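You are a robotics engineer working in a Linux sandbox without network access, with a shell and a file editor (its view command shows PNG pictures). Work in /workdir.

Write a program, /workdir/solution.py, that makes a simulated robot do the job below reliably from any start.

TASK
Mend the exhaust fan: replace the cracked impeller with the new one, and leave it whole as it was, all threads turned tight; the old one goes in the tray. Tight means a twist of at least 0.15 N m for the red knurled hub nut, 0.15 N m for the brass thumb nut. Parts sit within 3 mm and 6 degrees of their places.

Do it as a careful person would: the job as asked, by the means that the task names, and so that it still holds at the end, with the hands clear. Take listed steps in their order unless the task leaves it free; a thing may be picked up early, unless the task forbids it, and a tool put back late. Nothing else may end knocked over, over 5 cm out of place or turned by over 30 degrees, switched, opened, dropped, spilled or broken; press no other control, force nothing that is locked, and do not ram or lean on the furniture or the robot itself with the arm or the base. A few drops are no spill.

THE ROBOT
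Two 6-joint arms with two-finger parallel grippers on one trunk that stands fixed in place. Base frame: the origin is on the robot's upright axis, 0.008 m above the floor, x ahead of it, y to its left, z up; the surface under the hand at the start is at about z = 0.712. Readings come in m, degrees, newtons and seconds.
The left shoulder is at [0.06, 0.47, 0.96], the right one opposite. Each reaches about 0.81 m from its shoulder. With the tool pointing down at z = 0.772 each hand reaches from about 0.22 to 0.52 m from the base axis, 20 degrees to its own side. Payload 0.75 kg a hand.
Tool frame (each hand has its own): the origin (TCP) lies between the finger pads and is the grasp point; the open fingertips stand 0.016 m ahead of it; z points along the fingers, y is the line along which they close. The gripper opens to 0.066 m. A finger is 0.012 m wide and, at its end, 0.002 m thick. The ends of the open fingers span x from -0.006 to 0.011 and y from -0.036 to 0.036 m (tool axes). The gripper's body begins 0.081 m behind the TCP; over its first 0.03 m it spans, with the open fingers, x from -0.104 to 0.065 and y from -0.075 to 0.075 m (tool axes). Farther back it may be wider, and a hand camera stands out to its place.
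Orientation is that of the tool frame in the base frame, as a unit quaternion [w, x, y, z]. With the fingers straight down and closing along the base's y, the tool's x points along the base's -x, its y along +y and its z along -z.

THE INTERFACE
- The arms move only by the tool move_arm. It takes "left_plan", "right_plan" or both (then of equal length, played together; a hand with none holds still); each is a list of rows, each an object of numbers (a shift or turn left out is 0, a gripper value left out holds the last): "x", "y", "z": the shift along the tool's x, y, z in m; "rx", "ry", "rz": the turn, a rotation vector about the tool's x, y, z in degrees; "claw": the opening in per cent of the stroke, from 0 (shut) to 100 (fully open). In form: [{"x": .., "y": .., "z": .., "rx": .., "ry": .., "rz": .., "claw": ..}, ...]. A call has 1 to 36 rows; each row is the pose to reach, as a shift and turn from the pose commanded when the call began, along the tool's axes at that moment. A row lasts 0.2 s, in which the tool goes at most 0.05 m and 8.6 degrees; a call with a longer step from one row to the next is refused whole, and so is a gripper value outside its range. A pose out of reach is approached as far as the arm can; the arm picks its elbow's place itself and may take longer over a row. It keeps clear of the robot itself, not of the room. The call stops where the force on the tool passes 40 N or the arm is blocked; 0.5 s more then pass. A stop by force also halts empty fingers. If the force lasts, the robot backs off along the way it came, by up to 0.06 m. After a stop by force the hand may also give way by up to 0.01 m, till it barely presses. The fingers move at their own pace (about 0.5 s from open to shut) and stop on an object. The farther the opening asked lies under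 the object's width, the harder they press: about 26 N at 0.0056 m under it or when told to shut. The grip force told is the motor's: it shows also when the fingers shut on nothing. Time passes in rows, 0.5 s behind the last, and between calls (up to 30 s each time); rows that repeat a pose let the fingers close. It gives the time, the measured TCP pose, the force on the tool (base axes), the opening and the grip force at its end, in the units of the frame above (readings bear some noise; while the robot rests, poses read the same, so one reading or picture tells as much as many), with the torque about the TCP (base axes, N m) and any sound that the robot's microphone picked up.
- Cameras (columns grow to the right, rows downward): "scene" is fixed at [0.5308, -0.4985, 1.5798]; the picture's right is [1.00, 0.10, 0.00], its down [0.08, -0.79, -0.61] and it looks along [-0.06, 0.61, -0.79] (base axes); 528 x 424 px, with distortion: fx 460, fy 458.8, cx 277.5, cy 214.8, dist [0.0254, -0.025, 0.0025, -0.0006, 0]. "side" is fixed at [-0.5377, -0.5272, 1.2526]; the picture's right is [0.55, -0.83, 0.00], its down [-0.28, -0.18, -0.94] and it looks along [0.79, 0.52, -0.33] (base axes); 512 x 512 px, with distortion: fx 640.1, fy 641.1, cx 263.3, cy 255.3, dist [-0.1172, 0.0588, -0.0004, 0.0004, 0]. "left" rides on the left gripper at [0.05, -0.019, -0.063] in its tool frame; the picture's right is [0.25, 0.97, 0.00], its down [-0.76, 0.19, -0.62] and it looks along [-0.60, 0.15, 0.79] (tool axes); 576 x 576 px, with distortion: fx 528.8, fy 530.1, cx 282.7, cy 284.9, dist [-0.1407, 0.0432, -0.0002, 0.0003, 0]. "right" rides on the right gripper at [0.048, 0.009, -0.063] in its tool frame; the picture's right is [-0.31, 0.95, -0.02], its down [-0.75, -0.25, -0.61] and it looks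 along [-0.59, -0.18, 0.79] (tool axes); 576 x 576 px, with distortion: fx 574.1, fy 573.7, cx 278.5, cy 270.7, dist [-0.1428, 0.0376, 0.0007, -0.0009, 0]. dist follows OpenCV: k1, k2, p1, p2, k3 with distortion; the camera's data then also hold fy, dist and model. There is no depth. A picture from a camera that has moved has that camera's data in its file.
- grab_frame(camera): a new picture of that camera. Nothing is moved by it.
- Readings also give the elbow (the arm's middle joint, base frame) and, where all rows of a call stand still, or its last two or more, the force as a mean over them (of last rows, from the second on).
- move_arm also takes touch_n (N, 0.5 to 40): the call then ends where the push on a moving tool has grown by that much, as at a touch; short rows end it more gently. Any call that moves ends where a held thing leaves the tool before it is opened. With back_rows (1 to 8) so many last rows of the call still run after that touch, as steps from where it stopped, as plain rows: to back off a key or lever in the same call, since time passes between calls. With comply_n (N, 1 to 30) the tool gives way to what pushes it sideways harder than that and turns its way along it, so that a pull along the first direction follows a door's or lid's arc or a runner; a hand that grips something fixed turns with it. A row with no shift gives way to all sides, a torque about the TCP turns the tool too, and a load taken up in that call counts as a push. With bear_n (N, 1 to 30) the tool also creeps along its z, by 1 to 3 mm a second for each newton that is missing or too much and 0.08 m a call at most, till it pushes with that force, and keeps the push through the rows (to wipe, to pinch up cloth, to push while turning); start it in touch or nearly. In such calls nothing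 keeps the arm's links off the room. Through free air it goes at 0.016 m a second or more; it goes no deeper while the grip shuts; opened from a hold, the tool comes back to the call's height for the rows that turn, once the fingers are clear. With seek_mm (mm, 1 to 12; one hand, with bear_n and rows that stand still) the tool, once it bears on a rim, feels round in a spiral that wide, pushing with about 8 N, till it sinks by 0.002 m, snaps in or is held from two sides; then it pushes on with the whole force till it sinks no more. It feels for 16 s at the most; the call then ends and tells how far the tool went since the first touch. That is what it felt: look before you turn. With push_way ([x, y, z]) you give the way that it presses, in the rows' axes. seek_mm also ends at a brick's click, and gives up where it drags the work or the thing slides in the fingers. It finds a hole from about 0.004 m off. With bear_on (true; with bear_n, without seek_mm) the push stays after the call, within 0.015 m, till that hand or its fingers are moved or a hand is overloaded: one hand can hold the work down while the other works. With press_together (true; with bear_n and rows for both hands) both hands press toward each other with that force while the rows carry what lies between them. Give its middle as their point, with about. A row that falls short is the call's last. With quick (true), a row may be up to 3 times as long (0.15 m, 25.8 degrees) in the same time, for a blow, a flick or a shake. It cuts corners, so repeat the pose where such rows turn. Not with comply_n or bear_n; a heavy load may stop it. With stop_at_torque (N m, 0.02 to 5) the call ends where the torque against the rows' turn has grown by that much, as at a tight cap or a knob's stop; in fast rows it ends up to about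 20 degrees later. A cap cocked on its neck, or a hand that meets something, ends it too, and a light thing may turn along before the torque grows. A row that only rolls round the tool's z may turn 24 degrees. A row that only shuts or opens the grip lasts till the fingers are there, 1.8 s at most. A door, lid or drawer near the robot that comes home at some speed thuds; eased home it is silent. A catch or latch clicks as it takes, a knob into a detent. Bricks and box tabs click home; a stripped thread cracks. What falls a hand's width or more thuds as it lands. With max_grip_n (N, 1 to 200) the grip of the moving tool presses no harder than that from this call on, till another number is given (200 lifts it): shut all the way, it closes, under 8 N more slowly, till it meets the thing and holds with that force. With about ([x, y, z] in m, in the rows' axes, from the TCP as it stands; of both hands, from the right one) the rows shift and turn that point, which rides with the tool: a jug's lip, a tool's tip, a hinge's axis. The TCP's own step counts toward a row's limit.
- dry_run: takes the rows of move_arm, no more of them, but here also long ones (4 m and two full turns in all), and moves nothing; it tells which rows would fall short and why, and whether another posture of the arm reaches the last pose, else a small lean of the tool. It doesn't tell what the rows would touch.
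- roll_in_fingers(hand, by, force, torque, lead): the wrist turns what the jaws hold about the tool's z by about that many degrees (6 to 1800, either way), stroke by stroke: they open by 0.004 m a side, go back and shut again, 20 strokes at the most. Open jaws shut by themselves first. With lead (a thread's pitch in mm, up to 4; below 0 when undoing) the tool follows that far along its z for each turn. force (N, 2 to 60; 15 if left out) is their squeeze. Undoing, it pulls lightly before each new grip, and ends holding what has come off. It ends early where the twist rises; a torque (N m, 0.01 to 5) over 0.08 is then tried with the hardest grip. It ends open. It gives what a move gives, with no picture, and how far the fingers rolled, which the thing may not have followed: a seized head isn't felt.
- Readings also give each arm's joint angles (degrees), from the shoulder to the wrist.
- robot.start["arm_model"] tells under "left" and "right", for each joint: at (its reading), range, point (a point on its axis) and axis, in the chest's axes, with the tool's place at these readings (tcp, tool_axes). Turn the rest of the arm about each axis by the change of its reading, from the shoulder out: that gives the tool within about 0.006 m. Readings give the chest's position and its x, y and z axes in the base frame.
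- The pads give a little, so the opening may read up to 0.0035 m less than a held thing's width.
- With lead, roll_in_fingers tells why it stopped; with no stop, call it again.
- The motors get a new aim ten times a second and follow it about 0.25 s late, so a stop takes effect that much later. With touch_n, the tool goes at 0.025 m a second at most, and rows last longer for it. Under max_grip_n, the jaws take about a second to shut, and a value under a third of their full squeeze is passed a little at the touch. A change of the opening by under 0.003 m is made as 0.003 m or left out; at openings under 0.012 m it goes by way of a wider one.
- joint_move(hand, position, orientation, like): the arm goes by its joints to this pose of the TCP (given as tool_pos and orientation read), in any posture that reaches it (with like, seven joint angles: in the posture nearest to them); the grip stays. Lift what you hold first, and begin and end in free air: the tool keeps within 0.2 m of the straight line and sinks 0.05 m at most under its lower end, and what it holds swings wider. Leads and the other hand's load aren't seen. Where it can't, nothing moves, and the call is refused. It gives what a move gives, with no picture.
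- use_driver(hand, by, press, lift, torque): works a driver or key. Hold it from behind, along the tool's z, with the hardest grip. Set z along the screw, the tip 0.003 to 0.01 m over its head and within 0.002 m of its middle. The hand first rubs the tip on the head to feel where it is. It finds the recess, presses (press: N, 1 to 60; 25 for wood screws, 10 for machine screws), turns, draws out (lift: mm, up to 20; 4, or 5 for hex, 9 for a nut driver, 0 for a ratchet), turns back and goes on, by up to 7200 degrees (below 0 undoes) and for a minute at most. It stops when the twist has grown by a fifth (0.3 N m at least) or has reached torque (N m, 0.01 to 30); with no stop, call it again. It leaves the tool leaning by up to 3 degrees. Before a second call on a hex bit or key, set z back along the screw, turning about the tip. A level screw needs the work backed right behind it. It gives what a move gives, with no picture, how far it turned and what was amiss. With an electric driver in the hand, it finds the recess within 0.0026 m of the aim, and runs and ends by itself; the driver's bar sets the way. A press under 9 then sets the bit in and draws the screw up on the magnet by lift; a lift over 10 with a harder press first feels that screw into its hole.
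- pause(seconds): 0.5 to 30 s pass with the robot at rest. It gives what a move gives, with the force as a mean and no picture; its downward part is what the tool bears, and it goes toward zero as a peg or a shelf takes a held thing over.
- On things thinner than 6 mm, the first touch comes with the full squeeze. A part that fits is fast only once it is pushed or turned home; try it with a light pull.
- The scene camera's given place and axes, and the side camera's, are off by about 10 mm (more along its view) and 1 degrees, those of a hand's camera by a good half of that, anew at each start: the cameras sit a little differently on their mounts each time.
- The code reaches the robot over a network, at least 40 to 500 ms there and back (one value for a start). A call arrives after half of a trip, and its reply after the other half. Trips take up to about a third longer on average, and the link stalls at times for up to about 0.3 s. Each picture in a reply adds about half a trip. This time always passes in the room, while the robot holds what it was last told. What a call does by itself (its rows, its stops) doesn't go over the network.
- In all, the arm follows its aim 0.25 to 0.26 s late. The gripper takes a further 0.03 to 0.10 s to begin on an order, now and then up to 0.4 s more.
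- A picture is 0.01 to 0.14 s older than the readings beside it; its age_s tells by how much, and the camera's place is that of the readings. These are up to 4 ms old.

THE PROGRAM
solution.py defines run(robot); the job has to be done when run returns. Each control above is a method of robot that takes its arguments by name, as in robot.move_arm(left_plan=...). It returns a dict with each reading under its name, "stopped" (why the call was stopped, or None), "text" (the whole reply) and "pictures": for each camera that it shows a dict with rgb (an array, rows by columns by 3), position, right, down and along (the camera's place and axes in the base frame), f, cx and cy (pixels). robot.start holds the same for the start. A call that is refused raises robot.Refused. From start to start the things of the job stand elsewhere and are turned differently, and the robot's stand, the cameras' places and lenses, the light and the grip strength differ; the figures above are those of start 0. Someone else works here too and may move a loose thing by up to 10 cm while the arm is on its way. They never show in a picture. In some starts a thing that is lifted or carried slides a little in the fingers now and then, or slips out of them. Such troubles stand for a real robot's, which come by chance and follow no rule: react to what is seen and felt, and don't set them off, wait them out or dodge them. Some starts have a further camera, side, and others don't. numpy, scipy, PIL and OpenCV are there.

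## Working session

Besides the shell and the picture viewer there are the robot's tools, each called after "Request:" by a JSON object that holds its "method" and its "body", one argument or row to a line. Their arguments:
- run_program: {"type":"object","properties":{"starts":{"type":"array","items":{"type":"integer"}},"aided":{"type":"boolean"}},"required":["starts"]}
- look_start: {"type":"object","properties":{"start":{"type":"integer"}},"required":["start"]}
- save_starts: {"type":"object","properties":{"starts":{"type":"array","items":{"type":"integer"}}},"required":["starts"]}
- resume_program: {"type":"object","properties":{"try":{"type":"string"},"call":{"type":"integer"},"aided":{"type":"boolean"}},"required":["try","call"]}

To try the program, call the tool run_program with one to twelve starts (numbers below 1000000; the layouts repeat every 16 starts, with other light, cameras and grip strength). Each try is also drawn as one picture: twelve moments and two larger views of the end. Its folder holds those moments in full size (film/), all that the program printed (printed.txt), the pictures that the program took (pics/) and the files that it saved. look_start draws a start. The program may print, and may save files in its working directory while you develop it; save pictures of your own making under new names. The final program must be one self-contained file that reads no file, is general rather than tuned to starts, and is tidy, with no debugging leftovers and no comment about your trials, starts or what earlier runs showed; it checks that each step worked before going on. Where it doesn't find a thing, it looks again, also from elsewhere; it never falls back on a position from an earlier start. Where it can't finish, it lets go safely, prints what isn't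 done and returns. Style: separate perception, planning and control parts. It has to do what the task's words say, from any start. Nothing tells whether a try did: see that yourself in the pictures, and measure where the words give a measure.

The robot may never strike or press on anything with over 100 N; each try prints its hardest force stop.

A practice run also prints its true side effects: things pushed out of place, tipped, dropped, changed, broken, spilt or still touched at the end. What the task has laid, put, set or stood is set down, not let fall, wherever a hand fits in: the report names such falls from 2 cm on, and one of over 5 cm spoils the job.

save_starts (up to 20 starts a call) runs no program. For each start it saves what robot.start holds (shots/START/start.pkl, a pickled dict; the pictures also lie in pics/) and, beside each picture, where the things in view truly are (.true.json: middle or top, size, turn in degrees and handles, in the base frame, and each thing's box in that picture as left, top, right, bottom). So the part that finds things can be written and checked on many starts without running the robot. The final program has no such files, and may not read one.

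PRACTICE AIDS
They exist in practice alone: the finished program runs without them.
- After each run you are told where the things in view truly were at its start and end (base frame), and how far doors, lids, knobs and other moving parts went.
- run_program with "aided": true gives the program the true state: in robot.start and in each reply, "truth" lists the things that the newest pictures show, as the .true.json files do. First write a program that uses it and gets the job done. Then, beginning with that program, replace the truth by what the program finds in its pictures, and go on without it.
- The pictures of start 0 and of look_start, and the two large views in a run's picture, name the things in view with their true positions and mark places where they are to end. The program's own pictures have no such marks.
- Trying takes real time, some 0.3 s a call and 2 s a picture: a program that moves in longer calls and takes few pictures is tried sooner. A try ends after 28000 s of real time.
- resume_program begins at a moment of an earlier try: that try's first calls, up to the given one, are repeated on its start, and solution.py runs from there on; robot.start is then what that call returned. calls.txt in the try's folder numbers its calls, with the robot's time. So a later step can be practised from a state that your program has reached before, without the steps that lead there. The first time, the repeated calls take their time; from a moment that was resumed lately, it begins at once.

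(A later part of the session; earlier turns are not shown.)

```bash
''','''            length, angle = np.linalg.norm(step.reshape(2, 3), axis=1)
            count = int(max(length / 0.047, angle / (8 * DEG))) + 1
''')
sub('a','from itertools import combinations, product','from itertools import combinations, product, takewhile')
sub('a','from contextlib import contextmanager','from contextlib import contextmanager, suppress')
E
python /tmp/e.py
cat > src/f_job.py <<'E'
# ======================================================================================
# The job: looking about
# ======================================================================================

TABLE_GUESS = 0.712
SCALE_GUESS = 0.96 * MM

# Places (x, y, heading in degrees) from which the left hand sees all that the arms reach.
SURVEY = [(0.42, 0.47, -20), (0.28, 0.45, 0), (0.30, 0.33, 40), (0.42, 0.22, 95),
          (0.52, 0.30, 80), (0.42, 0.32, 15), (0.40, 0.47, -90), (0.42, 0.27, -90),
          (0.36, 0.08, -115), (0.29, 0.06, -90), (0.27, 0.15, -45), (0.27, 0.2, 5)]


class Lost(Setback):
    """A thing is not where it was last seen."""

    def __init__(self, thing):
        super().__init__(f"the {thing.name} is not where it was")
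        self.thing = thing


class Askew(Setback):
    """A part is still in the fingers, but not as it should be."""

    def __init__(self, part):
        super().__init__(f"the {part.name} sits askew in the fingers")


class Lookout:
    """Moves the hand cameras about, one at a time, and keeps track of where the things are."""

    def __init__(self, robot):
        self.left, self.right = self.arms = Arm(robot, "left"), Arm(robot, "right")
        self.arm = self.left
        self.bench = self.floor = None

    @property
    def level(self):
        """The height at which a hand and its load pass over the things of the job."""
        return self.bench.table + 0.16

    def room(self, *besides):
        return Room(self.floor, self.bench.obstacles(*besides))

    def rest(self):
        goal = pointing_down(self.arm.chain.shoulder * (1, 0.9, 1) + (0.28, 0, 0.07))
        self.arm.travel(goal, goal[2, 3], None if self.arm.load else STROKE)

    def use(self, arm):
        """Lets an arm work while the other one keeps out of the way."""
        if arm is not self.arm:
            self.rest()
            self.arm = arm

    # ---- the first look round

    def survey(self):
        """Finds the fan, calibrates the left arm on it, and finds the rest and the free table."""
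        for arm in (self.right, self.left):
            self.arm = arm
            arm.anchor()
            self.rest()
        poses = [pointing_down((x, y, arm.pose[2, 3]), yaw * DEG) for x, y, yaw in SURVEY]
        self.find_fingers(poses)
        shots = [self.shot_from(pose) for pose in poses]
        self.bench = bench = self.find_fan(shots)
        views = [arm.placed(*shot) for shot in shots]
        self.floor = Floor(views, bench.table)
        self.floor.add_under(bench.fan)
        for thing in (bench.new, bench.tray):
            fit = most_agreed([fit for view in views for fit in bench.scan(view, thing)[:1]])
            if fit is None:
                raise Setback(f"the {thing.name} is not in sight")
            thing.pose = fit.pose
            self.floor.add_under(thing)

    def shot_from(self, pose):
        self.arm.move(self.arm.chain.within_reach(pose), opening=STROKE)
        return self.arm.photograph(), self.arm.joints, self.arm.opening

    def find_fingers(self, poses):
        """Finds how the camera sits on the hand, against a ground that sets off the fingers."""
        arm, fits = self.arm, []
        for pose in poses:
            arm.move(arm.chain.within_reach(pose), opening=40 * MM)
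            fits.append(find_mount(arm.photograph(), arm.mount, arm.opening))
            if fits[-1].share > 0.92:
                break
        if best_of(fits).share < 0.5:
            raise Setback("the camera does not show the fingers")
        arm.mount = best_of(fits).pose

    def find_fan(self, shots):
        """Finds the fan and its size, and with these the errors of the arm's readings."""
        arm, mount, draft = self.arm, self.arm.mount, Bench(SCALE_GUESS)
        shape, sightings = draft.assembly(), []
        for first in sorted(shots, key=lambda shot: shot[0].camera[1, 2]):
            fit = best_of(search(arm.placed(*first), shape, upright((0.4, 0.1, TABLE_GUESS)), 0.4,
                                 np.pi, 4 * DEG, 20 * MM))
            if fit.share > 0.68 and fit.count > 250:
                break
        else:
            raise Setback("the fan is not in sight")
        bearing = arm.chain.bearing(fit.pose[:3, 3])
        fan = levelled(draft.fan.turned_like(fit.pose, bearing))
        rolled = [self.shot_from(pointing_down(fan[:3, 3] + 0.23 * UP, bearing + yaw * DEG))
                  for yaw in (-125, 0, 125)]
        for shot in [first] + rolled + [shot for shot in shots if shot is not first]:
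            sighting = sight(arm.placed(*shot), shot[1], shape, fan, len(sightings) < 4)
            if sighting:
                sightings.append(sighting)
                arm.chain, arm.mount, size, fan, _ = calibrate(arm.nominal, mount, sightings, fan,
                                                               known=False)
        if len(sightings) < 4:
            raise Setback("the fan is not seen well enough")
        bench = Bench(SCALE_GUESS * size)
        bench.note(bench.fan, fan)
        bench.table = fan[2, 3]
        return bench

    def calibrate_right_arm(self):
        self.use(self.right)
        arm, fan, sightings = self.arm, self.bench.fan.pose, []
        poses = [vantage(arm.chain, fan[:3, 3], height, swing * DEG)
                 for height, swing in ((0.3, -25), (0.3, 20), (0.22, 0))]
        self.find_fingers(poses)
        mount = arm.mount
        for pose in poses:
            shot = self.shot_from(pose)
            sighting = sight(arm.placed(*shot), arm.joints, self.bench.assembly(), fan, True)
            if sighting:
                sightings.append(sighting)
                arm.chain, arm.mount, *_ = calibrate(arm.nominal, mount, sightings, fan, known=True)
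        self.use(self.left)
        if not sightings:
            raise Lost(self.bench.fan)

    # ---- keeping track

    def see(self, thing, doubt, view=None, yaw_doubt=None, height_doubt=2.5 * MM):
        """Corrects the pose of a thing that should be within about `doubt` of where it was."""
        yaw_doubt = yaw_doubt or (doubt / 0.1 if thing.period_at(thing.pose) else 1e-4)
        level = tilt_of(thing.pose) < 6 * DEG
        covariance = spread(doubt, (0.5 if level else 2) * DEG, yaw_doubt, min(doubt, height_doubt))
        fit = locate(view or self.arm.look(), self.bench.shape_of(thing),
                     levelled(thing.pose) if level else thing.pose, covariance, 4)
        if fit.share < 0.52 or fit.count < 10:
            raise Lost(thing)
        self.bench.note(thing, fit.pose)

    def look_past_load(self):
        """A picture of the scene; it also shows how the load sits in the fingers."""
        arm, part, view = self.arm, self.arm.load, self.arm.look()
        if not arm.holding:
            raise Setback(f"the {part.name} has left the fingers")
        pose = arm.pose @ arm.hold
        for doubt, angle in ((1.5 * MM, 2 * DEG), (5 * MM, 10 * DEG)):
            covariance = spread(doubt, angle, angle if part.period_at(pose) else 1e-4)
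            fit = locate(view, part.shape, pose, covariance, 4)
            if fit.share > (0.55 if doubt < 2 * MM else 0.5):
                arm.hold = inverse(arm.pose) @ fit.pose
                return view.without(part.shape.hulls, fit.pose)
        raise Askew(part)

    def look_at(self, target, height, swing=0.0):
        """A view of a place, from no lower than what stands round it allows."""
        if self.arm.chain.stretch(target) > WRIST_REACH + 0.1:
            self.use(min(self.arms, key=lambda arm: arm.chain.stretch(target)))
        pose = vantage(self.arm.chain, target, height, swing)
        lift = max(self.room().overlaps(pose, STROKE).max() + 25 * MM, 0)
        self.arm.travel(shifted(pose, lift * UP), self.level, STROKE)
        return self.arm.look()

    def find(self, thing):
        """Looks for a thing round where it was last seen, and then all over the table."""
        bench, last = self.bench, np.r_[thing.pose[:2, 3], self.bench.table]
        if thing in bench.parts and self.finds_on_pin(thing):
            return
        aims = [(last, swing * DEG) for swing in (0, 70, -70)]
        for target, swing in aims + [(place, 0) for place in self.floor.samples(last)]:
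            fits = bench.scan(self.look_at(target, 0.22, swing), thing)
            fit = next((fit for fit in fits if self.floor.bears(fit.pose)), None)
            if fit and self.confirms(thing, fit.pose[:3, 3]):
                return
        raise Lost(thing)

    def confirms(self, thing, position):
        """Takes a closer look at a place, and notes the thing if it is there."""
        view = self.look_at(position, 0.07 + 1.4 * thing.shape.radius)
        fits = self.bench.scan(view, thing, position)
        if fits:
            self.bench.note(thing, thing.turned_like(fits[0].pose, yaw_of(thing.pose)))
        return bool(fits)

    def finds_on_pin(self, part):
        """Looks whether a part that was last near its pin sits on it, at any height."""
        bench = self.bench
        part.on_pin = False
        if distance(part.pose, bench.above_seat(part, 0)) > 25 * MM:
            return False
        view = self.look_at(bench.above_seat(part, 0)[:3, 3], 0.11)
        self.see(bench.fan, 4 * MM, view.without(part.shape.hulls, part.pose))
        turns = part in (bench.old, bench.new)
        covariance = spread(1.2 * MM, 2 * DEG, part.period / 5 if turns else 1e-4, part.travel / 4)
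        fit = locate(view, part.shape, bench.above_seat(part, part.travel / 2), covariance, 4)
        if fit.share > 0.6:
            if turns:
                part.seat = upright(part.seat[:3, 3], yaw_of(fit.pose) - yaw_of(bench.fan.pose))
            part.on_pin, part.pose, part.rise = True, fit.pose, bench.offset(part, fit.pose)[1]
        return part.on_pin


# ======================================================================================
# The job: handling loose parts
# ======================================================================================

LIGHT_GRIP, CARRYING_GRIP, FULL_GRIP = 9, 20, 200


class Handler(Lookout):
    """Takes parts, carries them and sets them down."""

    def heading_for(self, arm, part, pose):
        """From where to hold a part so that, at its pin, the camera sees much of the fan."""
        bench, bearing = self.bench, arm.chain.bearing(pose[:3, 3])
        if part is bench.guard:
            return yaw_of(part.turned_like(pose, bearing))
        if part.period:
            x, y = arm.mount[:2, 3]
            return bearing + wrap(yaw_of(pose) + np.arctan2(y, x) - bearing, part.period)
        if not part.pitch or distance(pose, bench.above_seat(part, 0)) > 10 * MM:
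            return bearing
        if part is bench.hub_nut:
            return bearing + 150 * DEG
        x, y = (bench.fan.pose - pose)[:2, 3]
        return bearing + np.clip(wrap(np.arctan2(y, x) - bearing), -150 * DEG, 150 * DEG)

    def choose_grip(self, part, limit, places):
        """Puts the arm to work that takes a part best; gives heading and lean, or None.

        `places` tells, for each arm that may do it, where it has to bring the part, if anywhere.
        """
        room = self.room(part)
        options = [(*option, arm) for arm, place in places.items() for option in grips(
            arm.chain, room, part, self.heading_for(arm, part, part.pose), limit, place)]
        for _, heading, lean, arm in cheapest(options):
            self.use(arm)
            if arm.reaches(grasp(part, part.pose, heading, lean)):
                return heading, lean
        return None

    def approach(self, part, heading, lean=0.0):
        """Brings the open fingers round a part, looking at it on the way."""
        arm = self.arm
        goal = grasp(part, part.pose, heading, lean) @ pose_of(-65 * MM * UP)
        arm.travel(goal, self.level, part.width + FINGER_PLAY)
        self.see(self.bench.fan if part.on_pin else part, 5 * MM)
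        for back, doubt in ((28 * MM, 2.5 * MM), (0, 1.5 * MM)):
            arm.move(grasp(part, part.pose, heading, lean) @ pose_of(-back * UP), stride=SLOW)
            self.see(part, doubt)

    def take(self, part, heading, lean=0.0):
        arm = self.arm
        arm.settle(grasp(part, part.pose, heading, lean))
        arm.grip(CARRYING_GRIP)
        arm.load, arm.hold = part, inverse(arm.pose) @ part.pose
        arm.hold[1, 3] = 0
        if not arm.holding:
            raise Setback(f"the fingers missed the {part.name}")

    def pick_up(self, part, heading, lean):
        self.approach(part, heading, lean)
        self.take(part, heading, lean)
        self.arm.move(shifted(self.arm.pose, 14 * MM * UP), stride=SLOW)

    def bring(self, goal):
        """Takes the load to a pose of the hand, no higher than what it passes demands."""
        arm, floor = self.arm, self.floor
        relief = floor.relief(self.bench.obstacles(arm.load), 22 * MM)
        points = np.r_[hand_points(), carry(arm.hold, arm.load.shape.corners)]
        way = [arm.chain.forward(joints)[0]
               for joints in [arm.joints] + arm.chain.straight_path(arm.joints, goal, 15 * MM)]
        level = max(hand[2, 3] - floor.headroom(relief, carry(hand, points)) for hand in way)
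        arm.travel(goal, min(level + 16 * MM, self.level))

    def lower(self, hand):
        """Lowers the hand toward a pose until its load is borne."""
        for depth in np.array([4, 8, 12]) * MM:
            goal = shifted(hand, -depth * UP)
            self.arm.move(goal, stride=CREEP, free=False)
            if self.arm.pose[2, 3] - goal[2, 3] > 2.5 * MM:
                return

    def let_go(self):
        arm = self.arm
        arm.load.pose = arm.pose @ arm.hold
        arm.press(0)
        arm.open(arm.load.width + FINGER_PLAY)
        arm.load = None

    def set_down(self, place):
        """Stands the load at a place, as upright as the wrist allows, and sees how it lies."""
        arm, part = self.arm, self.arm.load
        options = cheapest(landings(arm.chain, self.room(part), part, arm.hold, levelled(place)))
        pose = next((pose for _, pose in options if arm.reaches(arm.hand_for(pose))), None)
        if pose is None:
            raise Setback(f"there is no way to set the {part.name} down")
        self.bring(shifted(arm.hand_for(pose), 12 * MM * UP))
        with suppress(Askew):
            self.look_past_load()
        self.lower(arm.hand_for(pose))
        self.let_go()
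        arm.move(arm.pose @ pose_of(-35 * MM * UP), stride=SLOW)
        if tilt_of(pose) < 5 * DEG:
            self.see(part, 3 * MM)
        elif not self.confirms(part, place[:3, 3]):
            raise Lost(part)

    def place_for(self, part, *arms):
        place = open_place(self.floor, self.bench, part, {arm.chain for arm in arms})
        if place is None:
            raise Setback(f"there is no room for the {part.name}")
        return place

    def carry_over(self, part, grip, place):
        """Moves a part to a place on the table or in the tray."""
        if self.bench.in_tray(place):
            arm = self.arm
            self.find(self.bench.tray)
            self.use(arm)
            place = shifted(self.bench.tray.pose, TRAY_FLOOR * MM * UP)
        self.pick_up(part, *grip)
        self.set_down(place)

    def make_ready(self, part, arm, limit, goal=None):
        """Rights a part or passes it on until the arm can take it within a limit of slant."""
        for _ in range(8):
            if grip := self.choose_grip(part, limit, {arm: goal}):
                return grip
            places = {helper: self.place_for(part, helper, arm) for helper in self.arms}
            if not (grip := self.choose_grip(part, np.inf, places)):
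                break
            self.carry_over(part, grip, places[self.arm])
        raise Setback(f"the {part.name} cannot be taken as it lies")


# ======================================================================================
# The job: working on the fan
# ======================================================================================

LIGHT_PRESS, FIRM_PRESS = 2 * MM, 4.5 * MM
TIGHT = 0.15


class Fitter(Handler):
    """Takes parts off the fan and puts them on, with the left hand."""

    def heading_at_pin(self, part):
        return self.heading_for(self.arm, part, self.bench.above_seat(part, 0))

    def slide_fan(self, goal, tolerance):
        """Slides the whole fan over the table by the guard's knob."""
        self.use(self.left)
        arm, fan, guard = self.arm, self.bench.fan, self.bench.guard
        for _ in range(3):
            if distance(fan.pose, goal) < tolerance and abs(gap(fan.pose, goal)[5]) < 20 * DEG:
                return
            heading = self.heading_at_pin(guard)
            self.approach(guard, heading)
            arm.settle(grasp(guard, guard.pose, heading))
            arm.grip(FULL_GRIP)
            start = upright(np.r_[fan.pose[:2, 3], goal[2, 3]], yaw_of(fan.pose))
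            arm.move(shifted(goal @ inverse(start) @ arm.pose, 1.5 * MM * UP), stride=CREEP,
                     free=False)
            x, y, turned = *(arm.pose - guard.pose)[:2, 3], gap(start, goal)[5]
            self.bench.note(fan, nudged(fan.pose, np.r_[x, y, 0, 0, 0, turned / 2]))
            arm.open(guard.width + 20 * MM)
            arm.move(shifted(arm.pose, 65 * MM * UP), stride=SLOW)
            self.see(fan, 5 * MM, yaw_doubt=6 * DEG + abs(turned) / 5)
        raise Setback("the fan does not slide where it should")

    # ---- nuts

    @contextmanager
    def leaning_on(self, nut, force, depth):
        """Grips a nut and leans on it, so that the fan does not turn along with it."""
        self.arm.grip(force)
        self.arm.press(depth)
        yield
        self.arm.press(0)
        self.arm.open(nut.width + 12 * MM)

    def wind_back(self, nut, sense):
        """Rolls the open fingers round a nut to the start of a stroke, and sees how high it is."""
        arm = self.arm
        arm.roll_to(-sense * ROLL_LIMIT)
        self.see(nut, 1.5 * MM)
        nut.rise = self.bench.offset(nut, nut.pose)[1]
        arm.settle(grasp(nut, nut.pose, yaw_of(arm.pose)), 1.2 * MM)
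        return nut.rise

    def unscrew(self, nut):
        """Turns a nut off, stroke by stroke, until it climbs no more, and notes how far."""
        arm, rises = self.arm, [self.wind_back(nut, -1)]
        with self.leaning_on(nut, FULL_GRIP, FIRM_PRESS):
            arm.roll(-35 * DEG)
        while len(rises) < 3 or rises[-1] - rises[-3] > 0.9 * nut.pitch:
            arm.grip(LIGHT_GRIP)
            arm.roll_to(-ROLL_LIMIT, nut.pitch)
            arm.open(nut.width + 12 * MM)
            rises.append(self.wind_back(nut, -1))
        seated = rises[0] if rises[0] < 1.5 * MM else 0
        nut.thread = np.mean(rises[-2:]) - seated
        if nut.thread < 2.5 * nut.pitch:
            raise Setback(f"the {nut.name} does not come loose")

    def draws_in(self, nut):
        """Turns a held nut on, as far as the wrist goes; tells whether the thread drew it down."""
        arm = self.arm
        arm.press(FIRM_PRESS)
        start, height, nut.on_pin = arm.joints[5], arm.pose[2, 3], True
        arm.roll_to(ROLL_LIMIT, nut.pitch)
        if height - arm.pose[2, 3] > 0.55 * nut.pitch:
            nut.engaged = nut.pitch * (start - arm.joints[5]) / (2 * np.pi)
        else:
            arm.roll_to(-start, nut.pitch)
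            nut.on_pin = False
        return nut.on_pin

    def runs_down(self, nut):
        """Turns a nut on lightly to about half a turn short of its seat; tells whether it ran."""
        rises = [self.wind_back(nut, +1)]
        while (left := nut.thread - nut.engaged - 0.6 * MM) > 0.25 * nut.pitch:
            stroke = min(2 * np.pi * left / nut.pitch, 2 * ROLL_LIMIT)
            with self.leaning_on(nut, LIGHT_GRIP, LIGHT_PRESS):
                self.arm.roll_to(stroke - ROLL_LIMIT, nut.pitch)
            rises.append(self.wind_back(nut, +1))
            nut.engaged += rises[-2] - rises[-1]
            if left < nut.pitch or len(rises) > 2 and rises[-3] - nut.rise < 0.6 * nut.pitch:
                break
        return nut.rise < 3.5 * MM

    def tightens(self, nut):
        """Turns a nut home in small steps; tells whether the wrist felt it get tight."""
        arm = self.arm
        for _ in range(5):
            twists = np.zeros(2)
            with self.leaning_on(nut, FULL_GRIP, FIRM_PRESS):
                while (np.sort(twists)[-2] < 1.85 * TIGHT and sum(twists > TIGHT) < 10
                       and arm.joints[5] > 4 * DEG - ROLL_LIMIT):
                    arm.roll((3 if twists[-1] > 0.8 * TIGHT else 10) * DEG, nut.pitch)
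                    twists = np.r_[twists, arm.twist]
            if np.sort(twists)[-2] > 1.6 * TIGHT:
                return True
            self.wind_back(nut, +1)
        return False

    # ---- off the pins and onto them

    def offset_from_seat(self, doubt, height_doubt=0.3 * MM, yaw_doubt=0.25 * DEG):
        """How far the load is beside its pin and above its seat, both seen in one picture."""
        arm, bench = self.arm, self.bench
        self.see(bench.fan, doubt, self.look_past_load(), yaw_doubt, height_doubt)
        return bench.offset(arm.load, arm.pose @ arm.hold)

    def unscrewing(self, hand):
        """The hand's pose, turned back a little if it holds a nut, lest the thread catch."""
        return hand @ upright((0, 0, 0), -12 * DEG * bool(self.arm.load.pitch))

    def pull_off(self, part):
        """Undoes a part and draws it off its pin, making sure that the fan stays down."""
        arm, heading = self.arm, self.heading_at_pin(part)
        self.approach(part, arm.chain.bearing(part.pose[:3, 3]) if part.pitch else heading)
        if part.pitch:
            self.unscrew(part)
        self.take(part, yaw_of(arm.pose))
        if part.pitch:
            arm.roll_to(wrap(arm.chain.bearing(part.pose[:3, 3]) - heading))
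        start, lift = arm.pose, 14 * MM
        goal = self.unscrewing(start)
        part.on_pin = False
        while part.rise < part.travel + 3 * MM:
            goal, rise = shifted(goal, lift * UP), part.rise
            arm.move(goal, stride=CREEP, free=False)
            with suppress(Lost):
                rise = self.offset_from_seat(2.5 * MM, 2.5 * MM, 1.5 * DEG)[1]
            if rise < part.rise + 4 * MM:
                arm.move(shifted(start, -2 * MM * UP), stride=CREEP, free=False)
                part.on_pin = True
                raise Lost(part)
            part.rise, lift = rise, part.travel - rise + 12 * MM

    def over_pin(self, rise):
        """The hand's pose with its load at a height above the seat."""
        arm, part = self.arm, self.arm.load
        pose = self.bench.above_seat(part, rise)
        yaw = yaw_of(pose) + self.heading_at_pin(part) - yaw_of(arm.hand_for(pose))
        return arm.hand_for(part.turned_like(pose, yaw))

    def thread_on(self, part):
        """Lines up the held part with its pin, feels for it, and lets the part go on it."""
        arm = self.arm
        self.bring(self.over_pin(part.travel + 20 * MM))
        self.offset_from_seat(4 * MM, 1.2 * MM, 1 * DEG)
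        for attempt in range(8):
            arm.move(self.unscrewing(self.over_pin(part.travel + 9 * MM)), stride=SLOW,
                     free=not attempt)
            self.offset_from_seat(2 * MM)
            if part.pitch and not arm.runs_true:
                raise Askew(part)
            aside = np.r_[0.4 * MM * around(2.4 * attempt), 0, 0, 0.15 * DEG * (-1) ** attempt]
            if self.enters(part, nudged(self.over_pin(part.travel), np.sqrt(attempt) * aside)):
                part.on_pin = True
                self.let_go()
                return
            arm.press(-3 * MM)
        raise Setback(f"the {part.name} does not go on its pin")

    def enters(self, part, on_top):
        """Sets the load on the top of its pin and on down; tells whether it went."""
        arm = self.arm
        arm.touch_down(on_top, 3 * MM, abs(part.holes).max())
        part.engaged = 0.0
        play = min(part.travel - part.thread, 5 * MM)
        if play > 2 * MM:
            arm.move(shifted(on_top, -play * UP), stride=CREEP, free=False)
        beside, part.rise = self.offset_from_seat(1.5 * MM)
        sunk = part.travel - part.rise > 1.5 * MM + beside
        if part.pitch:
            return beside < 1.6 * MM and self.draws_in(part) or sunk
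        if not sunk:
            return False
        self.lower(self.over_pin(0))
        part.rise = 0.0
        return len(part.holes) == 1 or self.offset_from_seat(1.5 * MM)[1] < part.travel / 2

    def sits_home(self, part):
        arm, bench = self.arm, self.bench
        above = shifted(arm.pose, 40 * MM * UP)
        arm.move(above, pointing_down(above[:3, 3], self.heading_at_pin(part)), stride=SLOW)
        view = arm.look()
        self.see(part, 2.5 * MM, view)
        pose = part.pose
        self.see(bench.fan, 2.5 * MM, view.without(part.shape.hulls, pose), 2 * DEG, 1.2 * MM)
        rise = (pose - bench.above_seat(part, 0))[2, 3]
        part.rise = 0.0 if rise < 2.5 * MM else rise
        return not part.rise

    def remove(self, part):
        """Takes a part off the fan and parks it on the table."""
        self.use(self.left)
        bench = self.bench
        if part is bench.old and part.on_pin:
            self.find(part)
        if part.on_pin:
            places = plan_parking(self.floor, self.arm.chain, bench, bench.fan.pose)
            place = places[part] if places else self.place_for(part, self.arm)
            self.pull_off(part)
            self.set_down(place)
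        elif distance(part.pose, bench.fan.pose) < 60 * MM + part.shape.radius:
            place = self.place_for(part, self.left)
            self.carry_over(part, self.make_ready(part, self.left, np.inf, place), place)

    def fit(self, part):
        """Puts a part on its pin and makes sure that it sits home, and tight if it is a nut."""
        if part.on_pin:
            self.use(self.left)
            self.approach(part, self.heading_at_pin(part))
            part.engaged = part.thread - self.bench.offset(part, part.pose)[1]
        else:
            self.pick_up(part, *self.make_ready(part, self.left, (2 if part.pitch else 20) * DEG))
            self.thread_on(part)
        fast = not part.pitch or self.runs_down(part) and self.tightens(part)
        if not (self.sits_home(part) and fast):
            self.pull_off(part)
            raise Setback(f"the {part.name} does not go home")


# ======================================================================================
# The job: its steps
# ======================================================================================

TRIES = 6


class Job(Fitter):
    """The steps of the repair, and what to do when one of them goes wrong."""

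    def __init__(self, robot):
        super().__init__(robot)
        self.home = None
        self.missing = []

    def steps(self):
        yield "find the things", self.survey
        bench = self.bench
        yield "get the right hand's bearings", self.calibrate_right_arm
        yield "bring the fan within reach", self.draw_near
        for part in bench.fasteners + [bench.old]:
            yield f"take off the {part.name}", partial(self.remove, part)
            if part is bench.guard:
                yield "see how the blades stand", self.note_blades
        yield "fit the new impeller", partial(self.fit, bench.new)
        yield "lay the cracked impeller in the tray", self.discard_old
        for part in reversed(bench.fasteners):
            yield f"fit the {part.name}", partial(self.fit, part)
        yield "slide the fan back", partial(self.slide_fan, self.home, 20 * MM)

    def draw_near(self):
        if self.home is None:
            self.home = self.bench.fan.pose
        self.slide_fan(workplace(self.left.chain, self.bench), 6 * MM)

    def note_blades(self):
        """Notes how the old impeller is turned; the new one will be fitted alike."""
        self.find(self.bench.old)
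        self.bench.new.seat = self.bench.old.seat

    def discard_old(self):
        bench, old, tray = self.bench, self.bench.old, self.bench.tray
        if not bench.in_tray(old.pose) or tilt_of(old.pose) > 6 * DEG:
            arm = self.left if gets_to(self.left.chain, old, tray.pose, 21 * DEG) else self.right
            self.carry_over(old, self.make_ready(old, arm, LEAN_LIMIT, tray.pose), tray.pose)
        self.find(tray)
        if not bench.in_tray(old.pose):
            raise Lost(old)

    def attempt(self, step):
        """Does a step; after a setback it sorts things out and starts the step again."""
        for earlier in range(TRIES):
            try:
                if earlier:
                    self.withdraw()
                while self.missing:
                    self.find(self.missing[-1])
                    self.missing.pop()
                step()
                return True
            except Setback as setback:
                print(f"Setback: {setback}.")
                if isinstance(setback, Lost):
                    self.miss(setback.thing)
        self.missing.clear()
        return False

    def miss(self, thing):
        if thing not in self.missing:
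            self.missing.append(thing)

    def withdraw(self):
        """Frees the hand and lifts it; a load is left on its pin or set down on the table."""
        arm, part = self.arm, self.arm.load
        if part and not arm.holding:
            self.miss(part)
        if part and (part.on_pin or not arm.holding):
            self.let_go()
        if not arm.load:
            arm.open(max(arm.opening, 44 * MM))
        if self.bench:
            arm.travel(shifted(arm.pose, max(self.level - arm.pose[2, 3], 0) * UP), self.level)
        arm.anchor()
        if arm.load:
            self.set_down(self.place_for(part, arm))

    def finish(self):
        """Takes the hands away, with nothing in them."""
        for _ in range(TRIES):
            with suppress(Setback):
                self.withdraw()
                self.rest()
                return


def run(robot):
    job = Job(robot)
    steps = job.steps()
    for name, step in steps:
        if not job.attempt(step):
            later = [name for name, _ in steps] if job.bench else ["the whole repair"]
            print("Not done:", "; ".join([name] + later))
            break
    else:
        print("The fan is mended.")
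    job.finish()
E
cat > /tmp/e2.py <<'E'
import sys; sys.path.insert(0,'/workdir/dev')
from ed import *
sub('d','''    def spare_reach(self, pose):''','''    def stretch(self, position):
        return np.linalg.norm((position - self.shoulder)[:2])

    def spare_reach(self, pose):''')
sub('d','''        weight = pose[:3, 3] - 0.6 * HAND_LENGTH * pose[:3, 2]
        reach = np.linalg.norm((weight - self.shoulder)[:2])
''','''        reach = self.stretch(pose[:3, 3] - 0.6 * HAND_LENGTH * pose[:3, 2])
''')
sub('e','''    def photograph(self):''','''    @property
    def holding(self):
        return abs(self.opening - self.load.width + 1.5 * MM) < 5 * MM

    @property
    def runs_true(self):
        """Whether the load's axis is about the one that the hand rolls round."""
        return abs(self.hold[0, 3]) < 3.5 * MM and -self.hold[2, 2] > np.cos(6 * DEG)

    def hand_for(self, pose):
        """Where the hand has to be for its load to have this pose."""
        return pose @ inverse(self.hold)

    def photograph(self):''')
E
python /tmp/e2.py; cd dev; python build.py; python -m pyflakes lib.py 2>/dev/null; awk 'length>100{print FILENAME": "FNR}' ../src/*.py
```

```text
../src/d_planning.py: 262
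```

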